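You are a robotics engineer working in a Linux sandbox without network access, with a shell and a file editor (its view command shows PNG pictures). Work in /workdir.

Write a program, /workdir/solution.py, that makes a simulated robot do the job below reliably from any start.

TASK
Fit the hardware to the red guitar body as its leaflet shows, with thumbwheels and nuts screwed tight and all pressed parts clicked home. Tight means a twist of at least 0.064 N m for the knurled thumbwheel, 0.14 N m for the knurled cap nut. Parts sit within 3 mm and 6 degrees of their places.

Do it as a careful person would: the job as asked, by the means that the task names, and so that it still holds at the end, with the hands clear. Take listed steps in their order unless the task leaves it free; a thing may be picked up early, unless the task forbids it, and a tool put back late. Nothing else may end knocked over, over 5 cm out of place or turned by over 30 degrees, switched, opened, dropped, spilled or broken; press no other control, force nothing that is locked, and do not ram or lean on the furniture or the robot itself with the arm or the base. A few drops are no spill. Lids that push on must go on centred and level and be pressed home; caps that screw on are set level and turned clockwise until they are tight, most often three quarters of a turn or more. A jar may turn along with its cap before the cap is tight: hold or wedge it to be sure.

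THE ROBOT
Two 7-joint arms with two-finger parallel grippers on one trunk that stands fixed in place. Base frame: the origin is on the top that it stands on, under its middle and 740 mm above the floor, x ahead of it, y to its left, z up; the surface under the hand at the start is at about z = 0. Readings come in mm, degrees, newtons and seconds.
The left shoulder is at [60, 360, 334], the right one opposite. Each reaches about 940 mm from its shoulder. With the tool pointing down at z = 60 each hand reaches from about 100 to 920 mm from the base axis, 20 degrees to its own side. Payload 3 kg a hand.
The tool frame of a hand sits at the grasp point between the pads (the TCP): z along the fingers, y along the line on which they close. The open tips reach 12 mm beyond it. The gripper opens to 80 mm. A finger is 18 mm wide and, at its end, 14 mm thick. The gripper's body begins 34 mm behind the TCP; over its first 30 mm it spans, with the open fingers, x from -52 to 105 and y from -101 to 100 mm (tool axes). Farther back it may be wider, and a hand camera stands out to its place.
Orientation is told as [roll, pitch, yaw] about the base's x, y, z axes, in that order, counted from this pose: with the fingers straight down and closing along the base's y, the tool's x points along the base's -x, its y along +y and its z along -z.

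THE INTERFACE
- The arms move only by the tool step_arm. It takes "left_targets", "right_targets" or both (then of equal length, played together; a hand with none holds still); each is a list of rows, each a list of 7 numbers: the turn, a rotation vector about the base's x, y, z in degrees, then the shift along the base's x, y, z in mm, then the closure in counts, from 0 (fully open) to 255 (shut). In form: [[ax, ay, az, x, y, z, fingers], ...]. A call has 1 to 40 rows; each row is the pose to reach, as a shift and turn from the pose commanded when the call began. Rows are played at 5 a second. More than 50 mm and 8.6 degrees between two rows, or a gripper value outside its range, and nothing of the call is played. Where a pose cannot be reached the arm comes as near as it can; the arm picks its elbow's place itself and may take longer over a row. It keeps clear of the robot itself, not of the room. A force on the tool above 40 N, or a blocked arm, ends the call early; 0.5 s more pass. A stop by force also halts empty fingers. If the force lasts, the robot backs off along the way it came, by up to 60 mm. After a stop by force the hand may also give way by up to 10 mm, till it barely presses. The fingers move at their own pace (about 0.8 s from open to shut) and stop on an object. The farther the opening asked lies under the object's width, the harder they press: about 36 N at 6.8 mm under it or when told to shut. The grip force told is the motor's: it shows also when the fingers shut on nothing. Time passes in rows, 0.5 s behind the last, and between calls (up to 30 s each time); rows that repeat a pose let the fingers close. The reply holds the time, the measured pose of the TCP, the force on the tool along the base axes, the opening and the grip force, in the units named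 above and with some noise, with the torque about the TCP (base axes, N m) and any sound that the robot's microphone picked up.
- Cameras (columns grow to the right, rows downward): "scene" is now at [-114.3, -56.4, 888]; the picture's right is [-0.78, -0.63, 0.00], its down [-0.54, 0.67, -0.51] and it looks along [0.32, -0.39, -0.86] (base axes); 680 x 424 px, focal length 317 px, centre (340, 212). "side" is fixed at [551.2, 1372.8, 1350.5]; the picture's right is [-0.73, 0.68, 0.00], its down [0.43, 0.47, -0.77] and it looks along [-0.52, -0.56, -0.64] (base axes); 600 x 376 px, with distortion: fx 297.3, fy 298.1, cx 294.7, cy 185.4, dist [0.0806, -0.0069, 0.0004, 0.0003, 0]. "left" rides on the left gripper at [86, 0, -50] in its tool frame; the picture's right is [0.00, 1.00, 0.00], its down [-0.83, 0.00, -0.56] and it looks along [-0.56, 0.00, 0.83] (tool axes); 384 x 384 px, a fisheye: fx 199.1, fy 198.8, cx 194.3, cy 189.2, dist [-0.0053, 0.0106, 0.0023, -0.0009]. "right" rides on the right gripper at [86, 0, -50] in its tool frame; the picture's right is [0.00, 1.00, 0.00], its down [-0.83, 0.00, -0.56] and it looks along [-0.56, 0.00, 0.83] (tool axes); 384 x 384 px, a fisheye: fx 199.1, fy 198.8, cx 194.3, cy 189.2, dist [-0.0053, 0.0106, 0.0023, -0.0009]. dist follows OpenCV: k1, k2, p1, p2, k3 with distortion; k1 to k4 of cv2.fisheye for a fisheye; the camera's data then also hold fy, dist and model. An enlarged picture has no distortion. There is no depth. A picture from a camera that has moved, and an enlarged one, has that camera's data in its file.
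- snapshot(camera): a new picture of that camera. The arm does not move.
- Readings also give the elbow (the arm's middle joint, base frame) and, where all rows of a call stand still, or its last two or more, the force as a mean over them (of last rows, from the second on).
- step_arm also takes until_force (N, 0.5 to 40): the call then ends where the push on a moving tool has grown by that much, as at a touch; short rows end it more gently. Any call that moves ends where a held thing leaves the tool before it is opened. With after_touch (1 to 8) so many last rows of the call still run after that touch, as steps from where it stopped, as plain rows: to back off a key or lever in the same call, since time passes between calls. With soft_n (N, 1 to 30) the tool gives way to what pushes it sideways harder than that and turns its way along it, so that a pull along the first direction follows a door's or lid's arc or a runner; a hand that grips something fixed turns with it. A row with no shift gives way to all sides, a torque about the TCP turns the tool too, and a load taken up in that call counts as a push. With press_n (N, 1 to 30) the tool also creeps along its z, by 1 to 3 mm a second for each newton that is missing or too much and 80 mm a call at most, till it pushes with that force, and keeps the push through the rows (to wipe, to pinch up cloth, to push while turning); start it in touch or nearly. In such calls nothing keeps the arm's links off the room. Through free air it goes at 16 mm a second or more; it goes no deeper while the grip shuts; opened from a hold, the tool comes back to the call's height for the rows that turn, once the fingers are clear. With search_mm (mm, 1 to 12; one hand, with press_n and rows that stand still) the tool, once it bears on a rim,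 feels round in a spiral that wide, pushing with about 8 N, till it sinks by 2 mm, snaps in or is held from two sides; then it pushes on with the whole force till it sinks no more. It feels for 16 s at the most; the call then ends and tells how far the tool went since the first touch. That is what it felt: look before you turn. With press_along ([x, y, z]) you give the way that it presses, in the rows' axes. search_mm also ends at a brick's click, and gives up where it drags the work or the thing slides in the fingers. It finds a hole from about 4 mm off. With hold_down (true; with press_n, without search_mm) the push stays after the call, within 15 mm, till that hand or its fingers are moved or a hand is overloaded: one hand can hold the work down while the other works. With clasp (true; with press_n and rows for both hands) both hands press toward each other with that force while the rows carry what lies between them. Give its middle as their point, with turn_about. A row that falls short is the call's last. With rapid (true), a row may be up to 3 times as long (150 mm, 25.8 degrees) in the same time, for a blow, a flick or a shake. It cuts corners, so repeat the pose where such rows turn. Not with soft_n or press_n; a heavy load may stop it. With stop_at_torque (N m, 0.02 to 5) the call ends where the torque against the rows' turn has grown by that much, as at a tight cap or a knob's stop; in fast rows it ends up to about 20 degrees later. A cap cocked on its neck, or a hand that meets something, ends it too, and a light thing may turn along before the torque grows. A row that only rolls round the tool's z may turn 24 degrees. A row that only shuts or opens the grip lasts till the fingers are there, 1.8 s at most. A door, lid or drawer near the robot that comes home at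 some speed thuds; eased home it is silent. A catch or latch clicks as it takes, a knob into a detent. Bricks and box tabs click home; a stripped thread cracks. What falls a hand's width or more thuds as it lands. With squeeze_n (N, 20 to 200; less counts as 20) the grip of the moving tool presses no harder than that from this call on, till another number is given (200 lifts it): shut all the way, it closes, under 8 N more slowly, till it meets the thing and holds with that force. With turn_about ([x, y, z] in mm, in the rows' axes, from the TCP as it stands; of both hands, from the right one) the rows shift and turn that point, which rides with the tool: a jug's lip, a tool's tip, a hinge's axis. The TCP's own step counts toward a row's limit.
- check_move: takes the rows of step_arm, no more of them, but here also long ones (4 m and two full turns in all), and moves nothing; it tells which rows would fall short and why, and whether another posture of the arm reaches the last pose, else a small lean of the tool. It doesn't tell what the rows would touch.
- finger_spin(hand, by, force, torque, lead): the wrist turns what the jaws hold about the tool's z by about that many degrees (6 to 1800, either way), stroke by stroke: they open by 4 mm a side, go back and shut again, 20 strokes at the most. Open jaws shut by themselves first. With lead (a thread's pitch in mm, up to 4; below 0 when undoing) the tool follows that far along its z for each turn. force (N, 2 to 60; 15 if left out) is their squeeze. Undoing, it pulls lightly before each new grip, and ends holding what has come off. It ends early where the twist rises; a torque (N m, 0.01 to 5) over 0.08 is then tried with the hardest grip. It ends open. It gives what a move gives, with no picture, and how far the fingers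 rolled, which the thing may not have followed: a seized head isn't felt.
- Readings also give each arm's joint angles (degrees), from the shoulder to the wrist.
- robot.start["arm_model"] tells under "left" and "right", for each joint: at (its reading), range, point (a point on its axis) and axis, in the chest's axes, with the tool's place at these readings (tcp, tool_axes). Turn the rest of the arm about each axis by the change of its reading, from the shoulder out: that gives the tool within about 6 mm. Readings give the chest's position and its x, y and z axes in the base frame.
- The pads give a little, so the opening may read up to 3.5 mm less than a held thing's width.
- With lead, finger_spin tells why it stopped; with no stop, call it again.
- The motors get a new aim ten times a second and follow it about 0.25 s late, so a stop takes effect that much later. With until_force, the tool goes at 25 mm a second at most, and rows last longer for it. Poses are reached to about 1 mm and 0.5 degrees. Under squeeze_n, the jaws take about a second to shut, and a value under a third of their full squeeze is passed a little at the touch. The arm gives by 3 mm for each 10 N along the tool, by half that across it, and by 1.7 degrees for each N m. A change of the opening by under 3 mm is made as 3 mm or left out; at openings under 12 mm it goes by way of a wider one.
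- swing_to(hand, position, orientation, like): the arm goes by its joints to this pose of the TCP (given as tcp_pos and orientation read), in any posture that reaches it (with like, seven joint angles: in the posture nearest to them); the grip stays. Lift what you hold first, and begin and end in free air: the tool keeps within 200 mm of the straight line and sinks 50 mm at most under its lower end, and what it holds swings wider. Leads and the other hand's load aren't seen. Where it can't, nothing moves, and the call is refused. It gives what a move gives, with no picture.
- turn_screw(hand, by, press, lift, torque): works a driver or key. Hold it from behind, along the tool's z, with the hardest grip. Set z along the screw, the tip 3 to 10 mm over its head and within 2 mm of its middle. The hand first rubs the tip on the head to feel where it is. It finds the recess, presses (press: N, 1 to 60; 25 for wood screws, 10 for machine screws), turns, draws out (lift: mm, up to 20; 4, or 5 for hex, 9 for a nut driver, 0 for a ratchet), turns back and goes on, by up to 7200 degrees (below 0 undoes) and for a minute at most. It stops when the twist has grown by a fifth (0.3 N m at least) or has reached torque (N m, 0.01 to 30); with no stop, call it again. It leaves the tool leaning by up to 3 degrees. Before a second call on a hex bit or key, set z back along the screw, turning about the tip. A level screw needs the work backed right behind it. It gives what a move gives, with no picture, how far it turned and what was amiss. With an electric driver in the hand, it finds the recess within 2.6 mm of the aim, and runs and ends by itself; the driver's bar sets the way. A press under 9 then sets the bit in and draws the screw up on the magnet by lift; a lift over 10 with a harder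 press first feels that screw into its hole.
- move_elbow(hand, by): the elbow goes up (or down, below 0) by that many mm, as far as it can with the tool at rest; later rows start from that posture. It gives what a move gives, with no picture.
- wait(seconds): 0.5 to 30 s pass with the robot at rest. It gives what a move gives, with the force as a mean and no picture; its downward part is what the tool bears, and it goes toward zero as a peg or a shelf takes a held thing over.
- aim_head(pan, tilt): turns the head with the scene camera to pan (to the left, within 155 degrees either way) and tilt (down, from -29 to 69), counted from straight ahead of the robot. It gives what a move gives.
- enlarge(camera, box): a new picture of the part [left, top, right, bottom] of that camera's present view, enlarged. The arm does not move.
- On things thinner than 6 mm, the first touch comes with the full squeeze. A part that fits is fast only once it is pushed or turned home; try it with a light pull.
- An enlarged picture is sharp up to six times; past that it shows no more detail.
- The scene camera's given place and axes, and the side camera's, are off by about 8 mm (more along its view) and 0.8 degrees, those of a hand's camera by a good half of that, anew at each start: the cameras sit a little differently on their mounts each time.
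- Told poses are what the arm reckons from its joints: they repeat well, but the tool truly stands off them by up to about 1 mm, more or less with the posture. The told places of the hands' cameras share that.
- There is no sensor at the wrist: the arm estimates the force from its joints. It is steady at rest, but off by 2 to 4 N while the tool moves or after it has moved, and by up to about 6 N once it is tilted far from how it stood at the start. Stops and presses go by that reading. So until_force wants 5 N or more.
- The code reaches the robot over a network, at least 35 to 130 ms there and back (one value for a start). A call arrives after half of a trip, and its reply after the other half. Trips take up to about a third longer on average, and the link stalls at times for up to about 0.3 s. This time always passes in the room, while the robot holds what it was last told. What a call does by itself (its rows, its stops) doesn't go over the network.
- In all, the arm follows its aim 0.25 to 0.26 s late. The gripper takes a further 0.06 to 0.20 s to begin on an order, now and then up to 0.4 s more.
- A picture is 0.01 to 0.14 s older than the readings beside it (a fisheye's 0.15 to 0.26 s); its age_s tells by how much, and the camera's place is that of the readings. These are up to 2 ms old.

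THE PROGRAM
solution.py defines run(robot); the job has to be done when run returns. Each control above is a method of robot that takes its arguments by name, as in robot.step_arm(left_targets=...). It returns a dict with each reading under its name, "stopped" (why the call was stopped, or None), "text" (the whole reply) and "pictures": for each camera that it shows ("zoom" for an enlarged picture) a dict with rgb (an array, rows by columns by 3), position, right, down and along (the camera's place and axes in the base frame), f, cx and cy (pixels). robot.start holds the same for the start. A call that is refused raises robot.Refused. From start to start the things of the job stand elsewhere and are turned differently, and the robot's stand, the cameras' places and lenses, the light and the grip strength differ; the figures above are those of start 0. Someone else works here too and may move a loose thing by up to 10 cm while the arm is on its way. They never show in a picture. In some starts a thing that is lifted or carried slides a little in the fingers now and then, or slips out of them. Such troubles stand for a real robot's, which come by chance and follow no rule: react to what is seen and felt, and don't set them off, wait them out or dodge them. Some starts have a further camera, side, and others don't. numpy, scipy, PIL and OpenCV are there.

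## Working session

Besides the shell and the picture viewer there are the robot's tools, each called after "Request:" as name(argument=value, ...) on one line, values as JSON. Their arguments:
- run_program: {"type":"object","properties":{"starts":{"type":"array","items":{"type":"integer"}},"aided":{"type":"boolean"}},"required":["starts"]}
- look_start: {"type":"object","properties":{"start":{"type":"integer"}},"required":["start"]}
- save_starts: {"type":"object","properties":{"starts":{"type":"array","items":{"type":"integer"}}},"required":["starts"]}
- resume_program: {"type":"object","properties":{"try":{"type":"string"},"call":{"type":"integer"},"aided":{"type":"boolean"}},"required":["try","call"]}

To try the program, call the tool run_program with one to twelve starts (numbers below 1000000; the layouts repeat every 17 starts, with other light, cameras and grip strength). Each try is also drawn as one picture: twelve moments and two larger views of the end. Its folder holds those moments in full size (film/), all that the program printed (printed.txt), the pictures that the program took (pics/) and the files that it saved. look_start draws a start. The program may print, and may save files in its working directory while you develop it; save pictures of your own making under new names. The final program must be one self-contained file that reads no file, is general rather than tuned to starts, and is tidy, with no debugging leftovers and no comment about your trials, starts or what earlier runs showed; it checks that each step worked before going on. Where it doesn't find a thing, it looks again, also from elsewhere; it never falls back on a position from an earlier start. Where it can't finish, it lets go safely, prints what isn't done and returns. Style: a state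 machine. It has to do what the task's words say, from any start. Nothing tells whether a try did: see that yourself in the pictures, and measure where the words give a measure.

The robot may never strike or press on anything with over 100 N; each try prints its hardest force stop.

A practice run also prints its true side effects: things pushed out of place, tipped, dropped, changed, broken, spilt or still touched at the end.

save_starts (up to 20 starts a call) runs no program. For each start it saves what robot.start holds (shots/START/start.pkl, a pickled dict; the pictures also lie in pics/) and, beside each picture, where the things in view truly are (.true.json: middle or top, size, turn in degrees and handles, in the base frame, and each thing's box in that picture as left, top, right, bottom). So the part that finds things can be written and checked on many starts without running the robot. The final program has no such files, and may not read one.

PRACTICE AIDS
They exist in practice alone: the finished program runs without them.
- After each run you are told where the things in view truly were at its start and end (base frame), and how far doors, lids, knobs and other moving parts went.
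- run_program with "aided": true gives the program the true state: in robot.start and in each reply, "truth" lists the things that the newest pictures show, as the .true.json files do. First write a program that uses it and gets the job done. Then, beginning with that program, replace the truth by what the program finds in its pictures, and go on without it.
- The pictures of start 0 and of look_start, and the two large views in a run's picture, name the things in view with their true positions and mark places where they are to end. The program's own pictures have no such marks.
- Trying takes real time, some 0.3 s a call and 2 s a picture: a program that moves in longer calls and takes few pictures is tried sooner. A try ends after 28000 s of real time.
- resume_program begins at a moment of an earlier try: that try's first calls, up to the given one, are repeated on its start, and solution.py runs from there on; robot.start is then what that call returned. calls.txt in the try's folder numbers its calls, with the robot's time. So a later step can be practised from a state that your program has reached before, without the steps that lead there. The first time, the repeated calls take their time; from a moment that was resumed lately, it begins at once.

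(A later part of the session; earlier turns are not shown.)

```bash
cd /workdir; cp -r src src_v7; bash dev/dl.sh 040_start410 040_start412 040_start414 040_start415 040_start416 040_start417
```

```text
===== 040_start410 SURV@30
TEST knob L@120 knob[556 -464 0] c15 tilt0 <<DROP knob at [310 103 124]>> SEEK@148 /152 [276 166 0]0.95 INSP@152
      => [276 163 10] y11 lie90 | [276 163 9] y11.0 t90  L@168 knob[276 163 0] c-215 tilt13 SD@189 INSP@199
      => [272 94 9] y172 lie0 | [272 95 9] y-13.0 t0 
TEST skipped output jack
TEST skipped tailpiece
TEST battery L@216 battery[131 50 0] c99 tilt0 <<LOCATE (battery): it is not where it was>> SEEK@228 /234 [85 101 0]0.98 INSP@234
      => [83 98 8] y-147 lie0 | [83 99 9] y-147.0 t0  L@254 battery[83 98 0] c131 tilt24 <<DROP battery at [399 66 139]>> SEEK@278 /283 [392 80 20]0.32 [348 128 21]0.04 [428 130 21]0.06 /286 [386 140 21]0.21 [390 102 21]0.43 /289 [417 150 21]0.30 [405 105 9]0.33 INSP@289
      => [407 81 16] y-116 lie23 | [406 80 16] y-116.0 t23  L@304 battery[407 81 0] c-246 tilt2 SD@324 INSP@333
      => [149 -7 8] y-150 lie0 | [150 -7 9] y-150.0 t0 
TEST pickup ring L@355 pu ring[388 134 14] c38 tilt0 <<DROP pickup ring at [381 -352 133]>> SEEK@383 /387 [320 -414 0]0.90 INSP@387
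      => [322 -412 11] y12 lie18 | [322 -412 11] y102.0 t162  L@401 pu ring[322 -412 0] c82 tilt18 SD@422 INSP@431
      => [570 -446 4] y-90 lie0 | ? 
TEST switch cap L@460 switch cap[492 -489 22] c29 tilt0 <<DROP switch cap at [460 11 124] guitar=True>> SEEK@484 /488 [395 116 9]0.03 [469 28 50]0.92 INSP@488
      => [470 29 55] y137 lie90 | ?  L@505 switch cap[470 29 50] c-108 tilt19 SD@529 INSP@541
      => [372 -463 9] y-132 lie0 | ? 
TEST control panel L@559 panel[321 -540 0] c94 tilt0 <<DROP control panel at [289 179 140]>> SEEK@585 /589 [268 225 0]0.92 [278 172 13]0.15 [394 125 9]0.32 [402 231 21]0.19 [407 189 21]0.18 [425 212 21]0.02 INSP@589
      => [237 218 16] y-136 lie137 | ?  L@609 tailpiece[304 -390 0] c162 tilt2 SD@632 L@645 tailpiece[330 -487 0] c130 wield tilt48 RAKE@672 stroke@679[237 218][-32 -41] c203 tilt8 stroke@694[238 203][-58 -47] c182 tilt2 SD@710 L@727 tailpiece[390 313 0] c121 wield tilt52 RAKE@749 SD@754 L@770 tailpiece[390 313 0] c231 wield tilt38 RAKE@787 <<RAKE (tailpiece): the swing was stopped: the held thing left the tool>> SEEK@790 /794 [375 202 9]0.25 [427 216 21]0.81 [282 184 13]0.12 INSP@794
      => [427 216 28] y0 lie0 SEEK| ?  SEEK@808 /812 [277 173 13]0.60 [355 249 9]0.76 [374 206 21]0.82 [395 127 9]0.33 [426 213 21]0.83 INSP@812
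      => [374 206 28] y0 lie0 SEEK| ?  SEEK@826 INSP@827
      => [352 265 6] y-0 lie0 | ?  L@841 tailpiece[352 265 0] c90 tilt0 SD@861 L@871 tailpiece[370 313 0] c120 wield tilt52 RAKE@893 SD@898
===== 040_start412 SURV@25
TEST switch cap L@120 switch cap[423 -754 22] c35 tilt0 <<DROP switch cap at [346 -447 128] guitar=True>> SEEK@141 /146 [229 -368 50]0.40 [272 -441 50]0.12 [354 -501 50]0.91 INSP@146
      => [351 -501 55] y-87 lie90 | [352 -501 55] y93.0 t90  L@160 switch cap[351 -501 50] c56 tilt4 SD@181 INSP@192
      => [123 -686 5] y123 lie90 | [123 -686 5] y-57.0 t90  L@207 switch cap[123 -686 0] c-83 tilt18 SD@228 INSP@239
      => [116 -689 9] y179 lie0 | [116 -689 9] y-134.0 t0 
TEST control panel L@258 panel[192 -824 0] c46 tilt0 <<DROP control panel at [337 -592 140] guitar=True>> SEEK@284 /288 [318 -595 50]0.87 [278 -469 50]0.03 INSP@288
      => [318 -594 65] y-16 lie0 | [318 -594 65] y164.0 t0  L@302 panel[318 -594 50] c56 tilt0 SD@321
TEST cap nut L@340 cap nut[542 -53 0] c32 tilt0 <<DROP cap nut at [352 -589 126] guitar=True>> SEEK@370 /374 [173 -612 7]0.81 [231 -367 50]0.30 [261 -429 50]0.35 [271 -459 50]0.47 [294 -570 50]0.78 INSP@374
      => [172 -612 11] y64 lie42 | ?  L@388 cap nut[172 -612 0] c40 tilt9 <<PICK (cap nut): the fingers shut to 0.0 mm>> SEEK@411 /417 /420 [207 -394 29]0.18 INSP@420
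      => [172 -612 11] y92 lie42 | ?  L@433 cap nut[172 -612 0] c-148 tilt5 <<LOCATE (cap nut): it is not where it was>> SEEK@446 /452 /455 /458 [228 -367 50]0.74 [271 -434 50]0.11 [294 -570 50]0.78 INSP@458
      => [294 -570 57] y0 lie0 SEEK| ?  SEEK@471 INSP@472
      => [228 -367 57] y0 lie0 SEEK| ?  SEEK@485 /489 [423 -754 17]0.30 /492 INSP@492
      => [423 -754 24] y0 lie0 SEEK| ?  SEEK@511 INSP@512
      => [169 -612 11] y84 lie42 SEEK| ?  SEEK@528 /532 /535 /539 /543 [425 -755 17]0.32 /547 /552 [425 -755 17]0.33 /556 /559 [423 -757 17]0.39 /562 /565 /570 [629 -536 90]0.00 [631 -549 90]0.00 [615 -585 87]0.03 /574 /582 /591 [603 -759 0]0.42 [568 -779 0]0.35 INSP@591
      => [603 -759 7] y0 lie0 SEEK| ?  SEEK@612 INSP@613
      => [568 -779 7] y0 lie0 SEEK| ?  SEEK@637 /643 [447 -114 17]0.04 [381 -80 21]0.80 [388 -105 21]0.80 [403 -160 21]0.78 [409 -182 21]0.78 INSP@643
      => [381 -80 28] y0 lie0 SEEK| ?  SEEK@661 INSP@662
      => [388 -105 28] y0 lie0 SEEK| ?  SEEK@681 INSP@682
      => [403 -160 28] y0 lie0 SEEK| ?  SEEK@697 INSP@698
      => [409 -182 28] y0 lie0 SEEK| ?  SEEK@715 /720 [172 82 30]0.21 INSP@720
      => [172 82 37] y0 lie0 SEEK| ?  SEEK@735 /740 /744 /748 /752 [691 26 0]0.36 INSP@752
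      => [691 26 7] y0 lie0 SEEK| ?  <<GIVEN UP>>
TEST skipped toggle switch
TEST bridge L@775 bridge[367 -692 0] c32 tilt0 <<DROP bridge at [169 -584 140]>> SEEK@798 /803 [155 -572 0]0.97 INSP@803
      => [156 -573 7] y141 lie0 | [157 -573 8] y-129.0 t0 
TEST skipped black pickup
TEST pickguard L@824 pickguard[447 -116 14] c27 tilt0 <<DROP pickguard at [397 -748 154]>> SEEK@855 /864 [390 -749 17]0.93 INSP@864
      => [393 -746 17] y-158 lie18 | [393 -746 20] y21.0 t19  L@882 pickguard[393 -746 0] c-251 tilt8 SD@901 INSP@914
      => [580 -66 2] y-88 lie0 | [581 -66 2] y91.0 t0 
TEST thumbwheel L@937 thumbwheel[173 -612 0] c150 tilt3 <<DROP thumbwheel at [287 -576 121] guitar=True>> SEEK@961 /967 [182 -551 50]0.24 [228 -367 50]0.82 [270 -433 50]0.14 [279 -602 50]0.99 [295 -553 50]0.41 INSP@967
      => [280 -601 54] y56 lie0 | [65 -589 4] y-127.0 t0  L@981 thumbwheel[280 -601 50] c105 tilt0 SD@998
===== 040_start414 SURV@31 L@120 battery[180 88 0] c74 square tilt0 <<Step 4: the battery is fitted (+0.1 mm, 1.04).>> L@177 black pu[106 -115 0] c188 tilt27 SD@199 L@208 black pu[210 3 0] c59 square tilt0 <<Step 4: the black pickup is fitted (-1.4 mm, 0.89).>> L@265 gold pu[161 -240 0] left c185 tilt4 <<PICK (gold pickup): the hand did not get down to it>> SEEK@310 /320 /323 [163 -242 0]0.55 INSP@323
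      => [161 -240 12] y-78 lie5 | [160 -240 10] y12.0 t0  L@337 gold pu[161 -240 0] c-46 tilt35 SD@359 INSP@368
      => [189 -18 10] y-90 lie0 | [189 -18 10] y0.0 t0  L@383 gold pu[189 -18 0] c107 square tilt0 <<Step 4: the gold pickup is fitted (-1.2 mm, 1.05).>> L@429 pickguard[537 71 14] c35 square tilt0 <<Step 5: the pickguard is fitted (+0.5 mm, 1.12).>> L@486 pu ring[449 12 14] c34 square tilt0 PRES@520 <<Step 5: the pickup ring is fitted (+0.5 mm, 1.21).>> L@549 panel[79 -591 0] c165 tilt14 SD@571 L@585 panel[230 42 0] c43 square tilt0 <<Step 6: the control panel is fitted (+0.2 mm, 0.73).>>
TEST toggle switch L@643 switch[315 -592 0] c34 tilt0 <<DROP toggle switch at [306 -267 139] guitar=True>> SEEK@670 /675 [326 -298 50]0.96 INSP@675
      => [319 -300 64] y59 lie125 | [321 -301 62] y-143.0 t127  L@689 switch[319 -300 50] c-231 tilt27 SD@710 INSP@723
      => [266 -21 14] y-60 lie60 | [265 -21 16] y138.0 t60  L@736 switch[266 -21 0] c-266 tilt0 SD@756 INSP@766
      => [251 -16 18] y79 lie0 | [251 -16 19] y154.0 t0 
TEST switch cap L@785 switch cap[457 -654 22] c30 tilt0 <<DROP switch cap at [486 -64 121]>> SEEK@817 /823 [536 58 9]0.02 [458 11 9]0.02 [494 -59 0]0.71 INSP@823
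      => [494 -59 5] y-55 lie90 | [494 -60 5] y-55.0 t90  L@842 switch cap[494 -59 0] c206 tilt7 SD@863 INSP@873
      => [289 83 5] y166 lie90 | [290 83 5] y-14.0 t90  L@887 switch cap[289 83 0] c-159 tilt18 SD@903 INSP@913
      => [292 86 9] y-123 lie0 | [293 86 9] y-129.0 t0 
TEST output jack L@931 jack[306 -682 0] c39 tilt0 <<DROP output jack at [279 -566 138]>> SEEK@955 /960 [330 -538 0]0.80 INSP@960
      => [330 -536 13] y-49 lie59 | [331 -536 12] y136.0 t59  L@975 jack[330 -536 0] c-247 tilt4 SD@991 INSP@1001
      => [312 -617 13] y62 lie0 | [312 -617 13] y99.0 t0 
===== 040_start415 SURV@30
TEST output jack L@123 jack[367 -645 0] c28 tilt0 <<DROP output jack at [450 -243 135] guitar=True>> SEEK@145 /149 [531 -302 0]0.79 INSP@149
      => [527 -302 13] y-78 lie59 | [527 -301 12] y-58.0 t59  L@168 tailpiece[127 -620 0] c145 tilt0 SD@188 L@197 tailpiece[111 -697 0] c94 wield tilt52 RAKE@214 stroke@223[527 -302][-3 47] c180 tilt6 stroke@236[530 -282][-3 59] c141 tilt14 stroke@256[531 -237][-5 45] c222 tilt14 SD@269 SEEK@286 /291 [531 -204 0]0.82 INSP@291
      => [530 -204 13] y178 lie59 | [530 -204 12] y-13.0 t59  L@309 tailpiece[131 -697 0] c89 wield tilt52 RAKE@331 stroke@338[530 -204][2 58] c266 tilt18 SD@354 SEEK@370 /375 [531 -182 0]0.79 INSP@375
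      => [530 -181 14] y175 lie146 | [530 -182 15] y16.0 t146  L@396 tailpiece[131 -697 0] c221 wield tilt38 RAKE@414 <<RAKE (tailpiece): it has slipped out of the fingers>> SEEK@418 /422 /425 /428 /433 /436 [700 -231 90]0.00 /439 /443 [332 -439 50]0.15 /447 INSP@447
      => [332 -439 56] y0 lie0 SEEK| [134 -694 7] y119.0 t0  SEEK@462 /466 /469 /473 /477 [494 29 21]0.04 /481 /485 /488 /492 /495 /500 /506 [678 -488 90]0.00 /509 [140 -692 0]0.84 INSP@509
      => [134 -694 6] y29 lie0 | [134 -694 7] y119.0 t0  L@526 tailpiece[134 -694 0] c46 tilt0 SD@547 L@556 tailpiece[131 -697 0] c339 wield tilt52 RAKE@578 SD@584 SEEK@600 /605 [531 -181 0]0.79 /610 [530 -183 0]0.82 /613 [532 -184 0]0.79 /617 [700 -230 90]0.00 [550 -173 56]0.27 /621 [523 -174 0]0.79 INSP@621
      => [530 -181 14] y173 lie147 | [530 -182 15] y16.0 t146  L@646 tailpiece[131 -697 0] c49 tilt0 SD@667 L@680 tailpiece[131 -697 0] c48 tilt0 SD@696 L@710 bridge[197 -422 0] left c598 push[-12 -55 0] tilt1 NUDG@741 L@753 bridge[181 -472 0] c347 tilt49 SD@779 L@790 bridge[249 -57 0] c30 wield tilt52 RAKE@811 SD@816
===== 040_start416 SURV@32
TEST control panel L@127 panel[203 -631 0] c139 tilt0 <<DROP control panel at [238 -236 140]>> SEEK@162 /166 [203 -241 0]0.99 [250 -233 2]0.02 INSP@166
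      => [203 -242 26] y-117 lie10 | [203 -242 26] y63.0 t10  L@180 panel[203 -242 0] left c-121 tilt5 SD@230 INSP@240
      => [250 2 15] y-90 lie0 | [250 2 15] y-90.0 t0 
TEST cap nut L@268 cap nut[582 42 0] c35 tilt0 <<DROP cap nut at [422 -454 123] guitar=True>> SEEK@301 /306 [534 -554 0]0.82 INSP@306
      => [533 -554 7] y-16 lie0 | ? 
TEST skipped toggle switch
TEST bridge L@330 bridge[360 -530 0] c30 tilt0 <<DROP bridge at [326 -576 145]>> SEEK@352 /357 [258 -586 0]0.65 INSP@357
      => [244 -595 7] y-146 lie0 | [244 -596 8] y-56.0 t0 
TEST black pickup L@380 black pu[142 86 0] c102 tilt0 <<DROP black pickup at [236 -211 151]>> SEEK@411 /416 [150 -268 0]0.98 INSP@416
      => [153 -264 19] y-32 lie90 | [154 -264 19] y-114.0 t90  L@429 black pu[153 -264 0] left c212 tilt14 SD@456 INSP@466
      => [187 52 10] y-58 lie0 | [187 52 10] y-148.0 t0 
TEST pickguard L@489 pickguard[462 12 14] c27 tilt0 <<DROP pickguard at [289 -501 131]>> SEEK@514 /518 [260 -477 0]0.94 INSP@518
      => [229 -476 16] y163 lie15 | [229 -477 17] y-17.0 t17  L@532 bridge[244 -595 0] c126 wield tilt38 RAKE@553 SD@557 SEEK@570 /574 [232 -473 0]0.99 /577 [230 -482 0]0.99 /580 [236 -483 0]0.98 INSP@580
      => [229 -476 18] y164 lie17 | [229 -477 17] y-17.0 t17  L@594 bridge[270 -618 0] c63 wield tilt52 RAKE@611 SD@615 SEEK@628 /632 [231 -473 0]0.99 /635 [230 -481 0]0.99 /638 [235 -483 0]0.98 INSP@638
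      => [229 -476 18] y164 lie17 | [229 -477 17] y-17.0 t17  L@652 pickguard[229 -476 0] c426 push[-10 3 0] tilt16 NUDG@660 SEEK@677 /681 [230 -472 0]0.99 /684 [230 -479 0]0.99 INSP@684
      => [228 -476 17] y164 lie17 | [227 -477 17] y-17.0 t17  L@698 pickguard[228 -476 0] c422 push[-9 2 0] tilt23 NUDG@706 SEEK@717 /721 [230 -473 0]0.99 /724 [229 -482 0]0.99 /727 [235 -483 0]0.98 INSP@727
      => [228 -476 17] y164 lie17 | [227 -477 17] y-17.0 t17  L@741 pickguard[228 -476 0] c421 push[-7 6 0] tilt20 NUDG@749 SEEK@763 /767 [230 -473 0]0.99 /770 [228 -482 0]0.99 /773 [236 -483 0]0.98 INSP@773
      => [228 -476 17] y164 lie17 | [227 -477 17] y-17.0 t17  L@787 pickguard[228 -476 0] c454 push[-8 4 0] tilt16 NUDG@795 SEEK@806 /810 [230 -473 0]0.99 /813 [228 -482 0]0.98 /816 [236 -483 0]0.98 INSP@816
      => [228 -476 17] y164 lie17 | [227 -477 17] y-17.0 t17  L@830 pickguard[228 -476 0] c473 push[-15 6 0] tilt6 NUDG@840 SEEK@858 /862 [218 -471 0]0.99 INSP@862
      => [216 -474 15] y167 lie14 | [216 -475 15] y-13.0 t14  L@876 bridge[270 -618 0] c175 wield tilt38 RAKE@897 SD@901
===== 040_start417 SURV@31 L@119 battery[611 -16 0] c37 square tilt0 <<Step 4: the battery is fitted (+0.7 mm, 1.00).>> L@170 black pu[98 -105 0] c340 square tilt0 <<LOCATE (black pickup): it is not where it was>> SEEK@182 /189 [149 -50 0]0.98 INSP@189
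      => [147 -51 10] y-54 lie0 | [146 -52 10] y-144.0 t0  L@207 black pu[147 -51 0] c138 square tilt0 <<Step 4: the black pickup is fitted (-2.0 mm, 0.91).>> L@257 gold pu[188 63 0] c71 square tilt0 <<Step 4: the gold pickup is fitted (-0.9 mm, 1.04).>> L@312 pickguard[482 -49 14] c29 square tilt0 <<Step 5: the pickguard is fitted (+0.3 mm, 1.15).>> L@358 pu ring[385 -92 14] c32 square tilt0 PRES@396 <<Step 5: the pickup ring is fitted (+0.1 mm, 1.22).>> L@423 panel[283 -762 0] c44 square tilt0 <<Step 6: the control panel is fitted (+0.1 mm, 0.76).>>
TEST skipped thumbwheel
TEST skipped knob
TEST skipped bridge
TEST cap nut L@483 cap nut[288 -199 0] c65 tilt14 <<DROP cap nut at [484 -443 126] guitar=True>> SEEK@512 /518 [470 -455 50]0.71 INSP@518
      => [470 -455 57] y0 lie0 SEEK| ?  SEEK@534 /539 /543 [230 -306 7]0.22 [326 -261 50]0.23 [470 -457 50]0.64 /546 /551 /554 INSP@554
      => [326 -261 57] y0 lie0 SEEK| ?  SEEK@568 INSP@569
      => [230 -306 14] y0 lie0 SEEK| ?  SEEK@582 /588 /592 /595 /599 [401 -95 9]0.04 [482 -49 9]0.02 /606 /610 /614 [391 -95 9]0.03 [473 -61 9]0.02 /618 [342 -837 0]0.51 INSP@618
      => [342 -837 7] y0 lie0 SEEK| ?  SEEK@636 /642 /646 /651 [345 -95 9]0.08 /655 /659 /664 [481 -44 9]0.02 /667 [466 -20 9]0.03 [391 -88 9]0.03 /670 [514 1 9]0.17 INSP@670
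      => [514 1 16] y0 lie0 SEEK| ?  SEEK@685 /690 /694 /698 /701 SURV@701 L@794 thumbwheel[231 -309 0] left c195 tilt3 SD@835 SEEK@846 /855 /859 INSP@859
      => [657 -629 4] y57 lie0 | ?  L@880 thumbwheel[657 -629 0] c213 tilt18 SD@899 L@914 bridge[279 -631 0] c106 tilt1 SD@932 L@948 cap nut[507 -183 0] c210 tilt0 SD@966 L@984 knob[512 -587 0] c44 tilt8 SD@1007
```

```bash
cd /workdir; bash dev/dl.sh 040_start418 040_start419 040_start420 040_start421 040_start422 040_start423
```

```text
===== 040_start418 SURV@31
TEST skipped tailpiece
TEST skipped battery
TEST pickup ring L@126 pu ring[353 50 14] c38 tilt0 <<DROP pickup ring at [262 26 151]>> SEEK@149 /154 [213 118 0]0.99 [326 33 9]0.76 INSP@154
      => [220 130 4] y60 lie0 | [220 130 4] y150.0 t180 
TEST switch cap L@176 switch cap[443 -635 22] c34 tilt0 <<DROP switch cap at [464 -151 122] guitar=True>> SEEK@205 /209 [468 -151 50]0.89 INSP@209
      => [471 -149 44] y124 lie0 | [471 -150 41] y-170.0 t0  L@231 battery[426 -86 0] c147 tilt2 SD@249
TEST control panel L@265 panel[238 -659 0] c40 tilt0 <<DROP control panel at [472 -112 140] guitar=True>> SEEK@293 /297 [383 -101 34]0.96 INSP@297
      => [384 -78 37] y90 lie23 | [384 -78 39] y90.0 t22  L@313 panel[384 -78 0] c-269 tilt6 SD@329 INSP@339
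      => [290 -598 15] y-60 lie0 | [290 -598 15] y120.0 t0 
TEST cap nut L@360 cap nut[268 -23 0] c35 tilt0 <<SET_DOWN (cap nut): the swing was stopped: the held thing left the tool>> SEEK@385 /389 [519 -268 0]0.89 INSP@389
      => [517 -270 8] y-66 lie180 | ?  L@411 tailpiece[210 -244 0] left c258 tilt6 SD@462 L@471 cap nut[517 -270 0] c354 tilt13 <<PICK (cap nut): the fingers shut to 0.0 mm>> SEEK@492 /497 [629 -114 90]0.00 [517 -267 0]0.83 INSP@497
      => [517 -265 8] y-101 lie180 | ?  L@512 cap nut[517 -265 0] c184 tilt12 SD@536 <<SET_DOWN (cap nut): the swing was stopped: the held thing left the tool>> SEEK@539 /545 [562 -434 75]0.03 [516 -466 18]0.85 [478 -506 0]0.75 [584 -455 90]0.00 INSP@545
      => [515 -463 9] y175 lie90 | ?  L@562 cap nut[515 -463 0] c464 tilt9 <<PICK (cap nut): the fingers shut to 0.0 mm>> SEEK@585 /594 [576 -462 72]0.01 [478 -506 0]0.75 [505 -483 0]0.84 [631 -462 56]0.26 INSP@594
      => [506 -482 9] y105 lie90 | ?  L@611 cap nut[506 -482 0] c385 tilt46 SD@629 INSP@639
      => [632 -615 9] y179 lie90 | ?  L@655 cap nut[632 -615 0] c-159 tilt8 SD@676 INSP@687
      => [626 -638 8] y51 lie180 | ?  L@709 cap nut[626 -638 0] c-231 tilt23 SD@732 INSP@741
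      => [625 -638 8] y65 lie180 | ?  L@758 cap nut[625 -638 0] c-234 tilt26 SD@776 INSP@787
      => [628 -641 9] y89 lie90 | ?  L@809 cap nut[628 -641 0] c-107 tilt5 SD@827 INSP@841
      => [625 -638 7] y-103 lie0 | ? 
TEST toggle switch L@870 switch[526 -593 0] c21 tilt0 <<DROP toggle switch at [455 -355 139] guitar=True>> SEEK@898 /904 [456 -354 50]0.95 [481 -505 0]0.70 [545 -344 53]0.03 INSP@904
      => [456 -353 64] y155 lie60 | [456 -353 66] y-115.0 t60  L@919 switch[456 -353 50] c-247 tilt4 SD@940 INSP@950
      => [314 -57 18] y-110 lie0 | [314 -57 19] y-2.0 t0 
===== 040_start419 SURV@32
TEST cap nut L@122 cap nut[501 200 0] c35 tilt0 <<DROP cap nut at [286 85 123]>> SEEK@145 /150 [319 38 50]0.16 [299 154 21]0.48 [376 151 21]0.33 [371 252 21]0.26 /153 [304 136 21]0.45 INSP@153
      => [299 154 28] y0 lie0 SEEK| ?  SEEK@168 /172 [305 223 21]0.12 [307 160 21]0.25 [315 256 21]0.21 INSP@172
      => [304 136 28] y0 lie0 SEEK| ?  SEEK@187 /191 [317 263 21]0.16 [311 224 21]0.10 [303 161 21]0.22 [378 256 21]0.45 [376 156 21]0.26 INSP@191
      => [378 256 28] y0 lie0 SEEK| ?  SEEK@205 /209 INSP@209
      => [376 151 28] y0 lie0 SEEK| ?  SEEK@225 /229 INSP@229
      => [307 160 28] y0 lie0 SEEK| ?  SEEK@244 /248 INSP@248
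      => [315 256 28] y0 lie0 SEEK| ?  SEEK@263 INSP@264
      => [319 38 57] y0 lie0 SEEK| ?  SEEK@278 /282 /286 /291 [379 155 13]0.22 /294 [300 225 21]0.14 [312 256 21]0.25 INSP@294
      => [280 224 9] y98 lie90 | ?  L@309 cap nut[280 224 0] c59 tilt0 SD@331 INSP@341
      => [169 86 9] y-150 lie90 | ?  L@359 cap nut[169 86 0] c-174 tilt26 <<LOCATE (cap nut): it is not where it was>> SEEK@369 /375 [230 58 0]0.86 [304 136 21]0.44 INSP@375
      => [229 57 9] y140 lie90 | ?  L@389 cap nut[229 57 0] c40 tilt4 SD@405 INSP@416
      => [151 63 9] y149 lie90 | ?  L@433 cap nut[151 63 0] c-203 tilt25 SD@449 INSP@461
      => [151 105 7] y148 lie0 | ? 
TEST toggle switch L@483 switch[320 -328 0] c147 tilt0 <<DROP toggle switch at [362 60 140] guitar=True>> SEEK@511 /516 [320 36 50]0.57 [301 153 21]0.51 [418 99 0]0.93 [375 147 21]0.96 [371 245 21]0.14 INSP@516
      => [375 147 39] y0 lie0 SEEK| [416 103 14] y-113.0 t112  SEEK@531 INSP@532
      => [416 103 15] y-175 lie112 | [416 103 14] y-113.0 t112  L@552 tailpiece[100 -187 0] left c220 tilt10 SD@604 L@615 tailpiece[209 143 0] c162 wield tilt44 RAKE@641 <<RAKE (tailpiece): it has slipped out of the fingers>> SEEK@645 /649 [378 155 12]0.79 INSP@649
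      => [378 155 18] y0 lie0 SEEK| [220 165 7] y-34.0 t0  SEEK@664 /668 [319 37 50]0.77 [298 157 21]0.23 [375 150 21]0.75 [371 251 21]0.07 INSP@668
      => [319 37 56] y0 lie0 SEEK| [220 165 7] y-34.0 t0  SEEK@682 /686 /690 [322 244 21]0.84 [226 176 0]0.82 [302 161 21]0.63 [379 249 21]0.35 [376 156 21]0.85 INSP@690
      => [322 244 28] y0 lie0 SEEK| [220 165 7] y-34.0 t0  SEEK@704 INSP@705
      => [220 166 6] y56 lie0 | [220 165 7] y-34.0 t0  L@720 tailpiece[220 166 0] c54 tilt0 SD@741 L@750 tailpiece[209 143 0] c318 wield tilt38 RAKE@767 stroke@774[417 102][7 -6] c138 tilt5 stroke@791[417 103][6 -6] c211 tilt2 stroke@809[416 103][7 -6] c266 tilt7 stroke@822[416 103][6 -7] c356 tilt8 stroke@835[417 103][6 -7] c421 tilt12 stroke@849[417 103][7 -6] c496 tilt10 stroke@862[416 103][6 -7] c568 tilt5 stroke@881[416 103][7 -6] c648 tilt22 stroke@899[417 103][7 -6] c727 tilt16 SD@906 L@920 switch[417 103 0] c403 push[6 -7 0] tilt7 NUDG@928
===== 040_start420 SURV@32 L@123 battery[66 231 0] c142 tilt17 SD@147 <<SET_DOWN (battery): the swing was stopped: the held thing left the tool>> SEEK@150 /156 [222 295 0]0.93 INSP@156
      => [221 291 13] y-125 lie90 | [223 290 13] y55.0 t90  L@170 battery[221 291 0] c51 tilt4 SD@191 INSP@201
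      => [271 178 8] y-180 lie0 | [271 178 9] y-180.0 t0  L@219 battery[271 178 0] c37 square tilt0 <<Step 4: the battery is fitted (+0.5 mm, 0.93).>> L@268 black pu[174 -61 0] c118 square tilt0 <<Step 4: the black pickup is fitted (-0.9 mm, 0.84).>> L@320 gold pu[178 110 0] c74 square tilt0 <<Step 4: the gold pickup is fitted (-1.3 mm, 1.06).>> L@365 pickguard[445 268 14] c36 square tilt0 <<Step 5: the pickguard is fitted (+0.1 mm, 1.11).>> L@416 pu ring[340 252 14] c39 square tilt0 PRES@455 <<Step 5: the pickup ring is fitted (+0.2 mm, 1.23).>> L@483 panel[337 -489 0] c164 square tilt0 <<Step 6: the control panel is fitted (-0.1 mm, 0.78).>>
TEST skipped cap nut
TEST knob L@547 knob[547 -472 0] c32 tilt0 <<DROP knob at [422 198 128]>> SEEK@573 /578 [355 244 9]0.02 [438 258 9]0.03 /581 [399 204 9]0.86 [467 252 9]0.02 INSP@581
      => [391 209 16] y101 lie90 | [391 209 15] y101.0 t90  L@595 knob[391 209 6] c-231 tilt24 SD@611 INSP@621
      => [231 126 9] y-153 lie0 | [231 125 9] y-46.0 t0 
TEST skipped cap nut
TEST skipped toggle switch
TEST switch cap L@640 switch cap[422 -421 22] c16 tilt0 <<DROP switch cap at [414 -414 126]>> SEEK@668 /673 [423 -417 17]0.82 INSP@673
      => [423 -413 27] y92 lie90 | [423 -413 27] y92.0 t90  L@691 switch cap[423 -413 22] c-247 tilt24 <<PICK (switch cap): the hand did not get down to it>> SEEK@711 /716 [407 -531 0]0.25 [424 -417 17]0.81 /719 [425 -417 17]0.81 INSP@719
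      => [423 -413 27] y92 lie90 | [423 -413 27] y92.0 t90  L@735 switch cap[423 -413 22] c-151 tilt36 <<PICK (switch cap): the hand did not get down to it>> SEEK@752 /756 [425 -418 17]0.80 /759 [425 -417 17]0.81 /763 [424 -421 17]0.69 INSP@763
      => [423 -413 27] y92 lie90 | [423 -413 27] y92.0 t90  L@780 switch cap[423 -413 22] c-131 tilt37 <<PICK (switch cap): the hand did not get down to it>> SEEK@800 /805 [425 -418 17]0.82 /808 [425 -417 17]0.81 /812 [422 -419 17]0.69 /815 [424 -419 17]0.75 /819 /822 /825 INSP@825
      => [424 -413 27] y92 lie90 | [423 -413 27] y92.0 t90  L@842 switch cap[424 -413 22] c-118 tilt13 SD@860 INSP@872
      => [153 87 9] y171 lie0 | [153 86 9] y-59.0 t0 
TEST output jack L@893 jack[493 -317 0] c16 tilt0 <<DROP output jack at [263 79 138]>> SEEK@921 /926 /929 /932 [315 233 9]0.11 /935 [346 248 9]0.05 [439 257 9]0.05 /938 [514 -229 49]0.86 INSP@938
      => [514 -229 62] y0 lie0 SEEK| [527 -236 12] y-123.0 t59  SEEK@956 /961 /964 /968 /972 [315 253 9]0.11 /976 /981 [468 252 9]0.05 /986 [393 274 9]0.01 /992 /996 [532 -231 0]0.82 INSP@996
      => [527 -235 13] y-167 lie59 | [527 -236 12] y-123.0 t59  L@1014 jack[527 -235 0] left c1409 push[3 -15 0] tilt19 NUDG@1051
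===== 040_start421 SURV@31
TEST battery L@126 battery[344 -276 0] c118 tilt0 <<DROP battery at [214 -692 134]>> SEEK@154 /158 [213 -683 0]0.95 INSP@158
      => [213 -682 8] y98 lie0 | [213 -683 9] y98.0 t0 
TEST pickup ring L@178 pu ring[477 -170 14] c23 tilt0 <<DROP pickup ring at [370 -222 141]>> SEEK@203 /208 [437 -204 9]0.38 /211 [345 -354 50]0.12 [410 -228 0]0.89 INSP@211
      => [411 -228 4] y-17 lie0 | [412 -228 4] y-107.0 t180 
TEST switch cap L@230 switch cap[482 -872 22] c44 tilt0 <<DROP switch cap at [457 -549 123] guitar=True>> SEEK@255 /259 [488 -465 50]0.73 INSP@259
      => [488 -465 59] y0 lie0 SEEK| [496 -448 5] y91.0 t90  SEEK@279 /283 [498 -451 0]0.78 INSP@283
      => [496 -449 5] y91 lie90 | [496 -448 5] y91.0 t90  L@302 tailpiece[197 -781 0] c54 wield tilt52 RAKE@319 stroke@327[496 -449][18 1] c467 tilt23 SD@342 L@357 tailpiece[170 -777 0] c62 wield tilt52 RAKE@379 stroke@386[496 -449][0 -9] c581 tilt16 SD@402 L@419 tailpiece[170 -777 0] c88 wield tilt52 RAKE@437 SD@443 L@458 tailpiece[130 -777 0] c61 wield tilt52 RAKE@478 stroke@487[496 -449][17 1] c854 tilt26 SD@503 L@520 tailpiece[130 -777 0] c92 wield tilt52 RAKE@543 SD@549 L@566 tailpiece[210 -777 0] c55 wield tilt52 RAKE@588 stroke@595[496 -449][-1 -9] c1210 tilt23 SD@608 L@623 tailpiece[210 -777 0] c92 wield tilt52 RAKE@643 SD@649 L@666 tailpiece[210 -777 0] c183 wield tilt38 RAKE@683 stroke@692[496 -449][17 1] c1490 tilt42 SD@709 L@726 tailpiece[150 -777 0] c91 wield tilt52 RAKE@744 SD@750 L@766 tailpiece[130 -777 0] c190 wield tilt38 RAKE@784 stroke@792[496 -449][17 1] c1860 tilt38 SD@806
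===== 040_start422 SURV@33
TEST toggle switch L@124 switch[438 -783 0] c45 tilt0 <<DROP toggle switch at [367 -273 138] guitar=True>> SEEK@152 /158 [299 -152 0]0.92 INSP@158
      => [290 -147 14] y-39 lie60 | [289 -148 15] y-44.0 t61  L@171 switch[290 -147 0] c-235 tilt14 SD@191 INSP@203
      => [569 -717 18] y144 lie0 | [569 -717 19] y78.0 t0 
TEST skipped bridge
TEST black pickup L@234 black pu[191 -57 0] c77 tilt0 <<DROP black pickup at [341 -660 148]>> SEEK@263 /269 [312 -640 0]0.44 [378 -690 17]0.23 /273 [377 -709 17]0.17 [356 -777 17]0.04 [214 -769 14]0.42 [314 -640 0]0.40 [204 -744 14]0.02 /277 [277 -498 28]0.02 [312 -641 0]0.35 [325 -441 49]0.27 [379 -639 17]0.42 INSP@277
      => [312 -640 10] y0 lie0 SEEK| [171 -690 10] y22.0 t180  SEEK@293 INSP@294
      => [379 -639 27] y0 lie0 SEEK| [171 -690 10] y22.0 t180  SEEK@311 INSP@312
      => [214 -769 24] y0 lie0 SEEK| [171 -690 10] y22.0 t180  SEEK@328 /335 [173 -732 0]0.27 [314 -639 0]0.34 [356 -645 17]0.50 INSP@335
      => [356 -645 27] y0 lie0 SEEK| [171 -690 10] y22.0 t180  SEEK@351 /355 [179 -740 0]0.20 [369 -748 16]0.59 INSP@355
      => [369 -748 26] y0 lie0 SEEK| [171 -690 10] y22.0 t180  SEEK@369 /374 [402 -650 13]0.58 INSP@374
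      => [402 -650 23] y0 lie0 SEEK| [171 -690 10] y22.0 t180  SEEK@390 INSP@391
      => [325 -441 59] y0 lie0 SEEK| [171 -690 10] y22.0 t180  SEEK@406 INSP@407
      => [174 -696 12] y112 lie177 | [171 -690 10] y22.0 t180  L@424 black pu[174 -696 0] c-246 tilt35 SD@450 INSP@462
      => [161 -2 19] y-61 lie90 | [162 -2 19] y29.0 t90  L@475 black pu[161 -2 0] c-143 tilt4 SD@498 INSP@508
      => [169 4 10] y-65 lie0 | [169 4 10] y25.0 t0 
TEST pickguard L@525 pickguard[498 -68 14] c24 tilt0 <<DROP pickguard at [472 -198 151] guitar=True>> SEEK@553 /557 [313 -170 11]0.13 [472 -144 9]0.97 INSP@557
      => [471 -155 12] y-6 lie161 | [471 -156 12] y174.0 t160  L@574 bridge[158 -463 0] c231 wield tilt38 RAKE@599 stroke@609[471 -155][-2 -15] c92 tilt3 stroke@625[471 -167][39 -1] c89 tilt9 stroke@643[490 -171][9 -2] c57 tilt5 stroke@664[489 -172][9 -1] c160 tilt5 stroke@682[489 -171][13 -2] c219 tilt9 stroke@695[489 -171][18 -3] c282 tilt6 stroke@710[489 -171][9 -1] c369 tilt3 stroke@728[489 -171][17 -3] c444 tilt3 stroke@746[490 -171][9 -1] c529 tilt18 SD@755 L@773 pickguard[490 -171 0] c348 push[9 -1 0] tilt4 NUDG@782 L@793 pickguard[489 -171 0] c355 push[9 -1 0] tilt4 NUDG@801 L@816 pickguard[493 -172 0] c347 push[13 -2 0] tilt11 NUDG@824 L@840 pickguard[490 -172 0] c386 push[9 -1 0] tilt7 NUDG@849 L@865 pickguard[489 -172 0] c392 push[9 -2 0] tilt6 NUDG@874 L@885 pickguard[489 -172 0] c384 push[9 -0 0] tilt15 NUDG@893 L@909 pickguard[486 -171 0] c361 push[9 -1 0] tilt5 NUDG@918
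===== 040_start423 SURV@31 L@124 battery[194 -323 0] left c247 tilt4 SD@168 L@178 battery[270 -117 0] c83 square tilt0 <<Step 4: the battery is fitted (-0.3 mm, 1.04).>> L@237 black pu[164 -194 0] c210 tilt36 <<LOCATE (black pickup): it is not where it was>> SEEK@247 /251 [96 -139 0]0.95 INSP@251
      => [98 -139 10] y-44 lie0 | [98 -139 10] y-134.0 t0  L@268 black pu[98 -139 0] c193 tilt35 SD@291 L@304 black pu[130 -697 0] c55 square tilt0 <<Step 4: the black pickup is fitted (-1.8 mm, 0.97).>> L@358 gold pu[221 5 0] c61 square tilt0 <<Step 4: the gold pickup is fitted (-1.1 mm, 1.01).>> L@401 pickguard[491 -8 14] c32 square tilt0 <<Step 5: the pickguard is fitted (+0.2 mm, 1.18).>> L@451 pu ring[413 -79 14] c32 square tilt0 PRES@484 <<Step 5: the pickup ring is fitted (+0.1 mm, 1.26).>> L@510 panel[320 -760 0] c42 square tilt0 <<Step 6: the control panel is fitted (-0.1 mm, 0.75).>>
TEST toggle switch L@570 switch[370 -645 0] c28 tilt0 <<DROP toggle switch at [360 -366 139] guitar=True>> SEEK@594 /600 [363 -362 50]0.79 INSP@600
      => [364 -360 64] y99 lie60 | [365 -360 66] y-39.0 t60  L@614 switch[364 -360 50] c-240 tilt4 SD@632 INSP@643
      => [272 -679 18] y-50 lie0 | [273 -679 19] y121.0 t0 
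TEST switch cap L@665 switch cap[457 -755 22] c38 tilt0 <<DROP switch cap at [278 -252 122] guitar=True>> SEEK@692 /696 [334 -125 0]0.82 INSP@696
      => [333 -123 5] y-170 lie90 | [333 -123 5] y15.0 t88  L@710 switch cap[333 -123 0] c-86 tilt21 SD@731 INSP@741
      => [273 -94 9] y-125 lie0 | [273 -93 9] y-139.0 t0 
TEST skipped output jack
TEST thumbwheel L@761 thumbwheel[539 -746 0] c34 tilt0 <<DROP thumbwheel at [410 -434 155] guitar=True>> SEEK@789 /793 [374 -431 50]0.99 INSP@793
      => [372 -430 57] y1 lie22 | [372 -430 57] y-17.0 t23  L@807 thumbwheel[372 -430 50] c-170 tilt18 SD@829 INSP@839
      => [150 -696 4] y26 lie0 | [151 -696 4] y128.0 t0 
TEST knob L@861 knob[627 -686 0] c79 tilt0 <<DROP knob at [495 -689 156]>> SEEK@893 /901 /906 [602 -833 0]0.59 [540 -830 0]0.18 [459 -759 17]0.30 INSP@906
      => [604 -844 18] y0 lie79 | [665 -804 9] y-87.0 t0  L@928 tailpiece[60 -586 0] c97 wield tilt52 RAKE@951 SD@957 SEEK@976 /980 [673 -693 0]0.95 INSP@980
      => [674 -694 9] y82 lie0 | [674 -694 9] y-31.0 t0  L@1005 knob[674 -694 0] c135 tilt17 SD@1027
```

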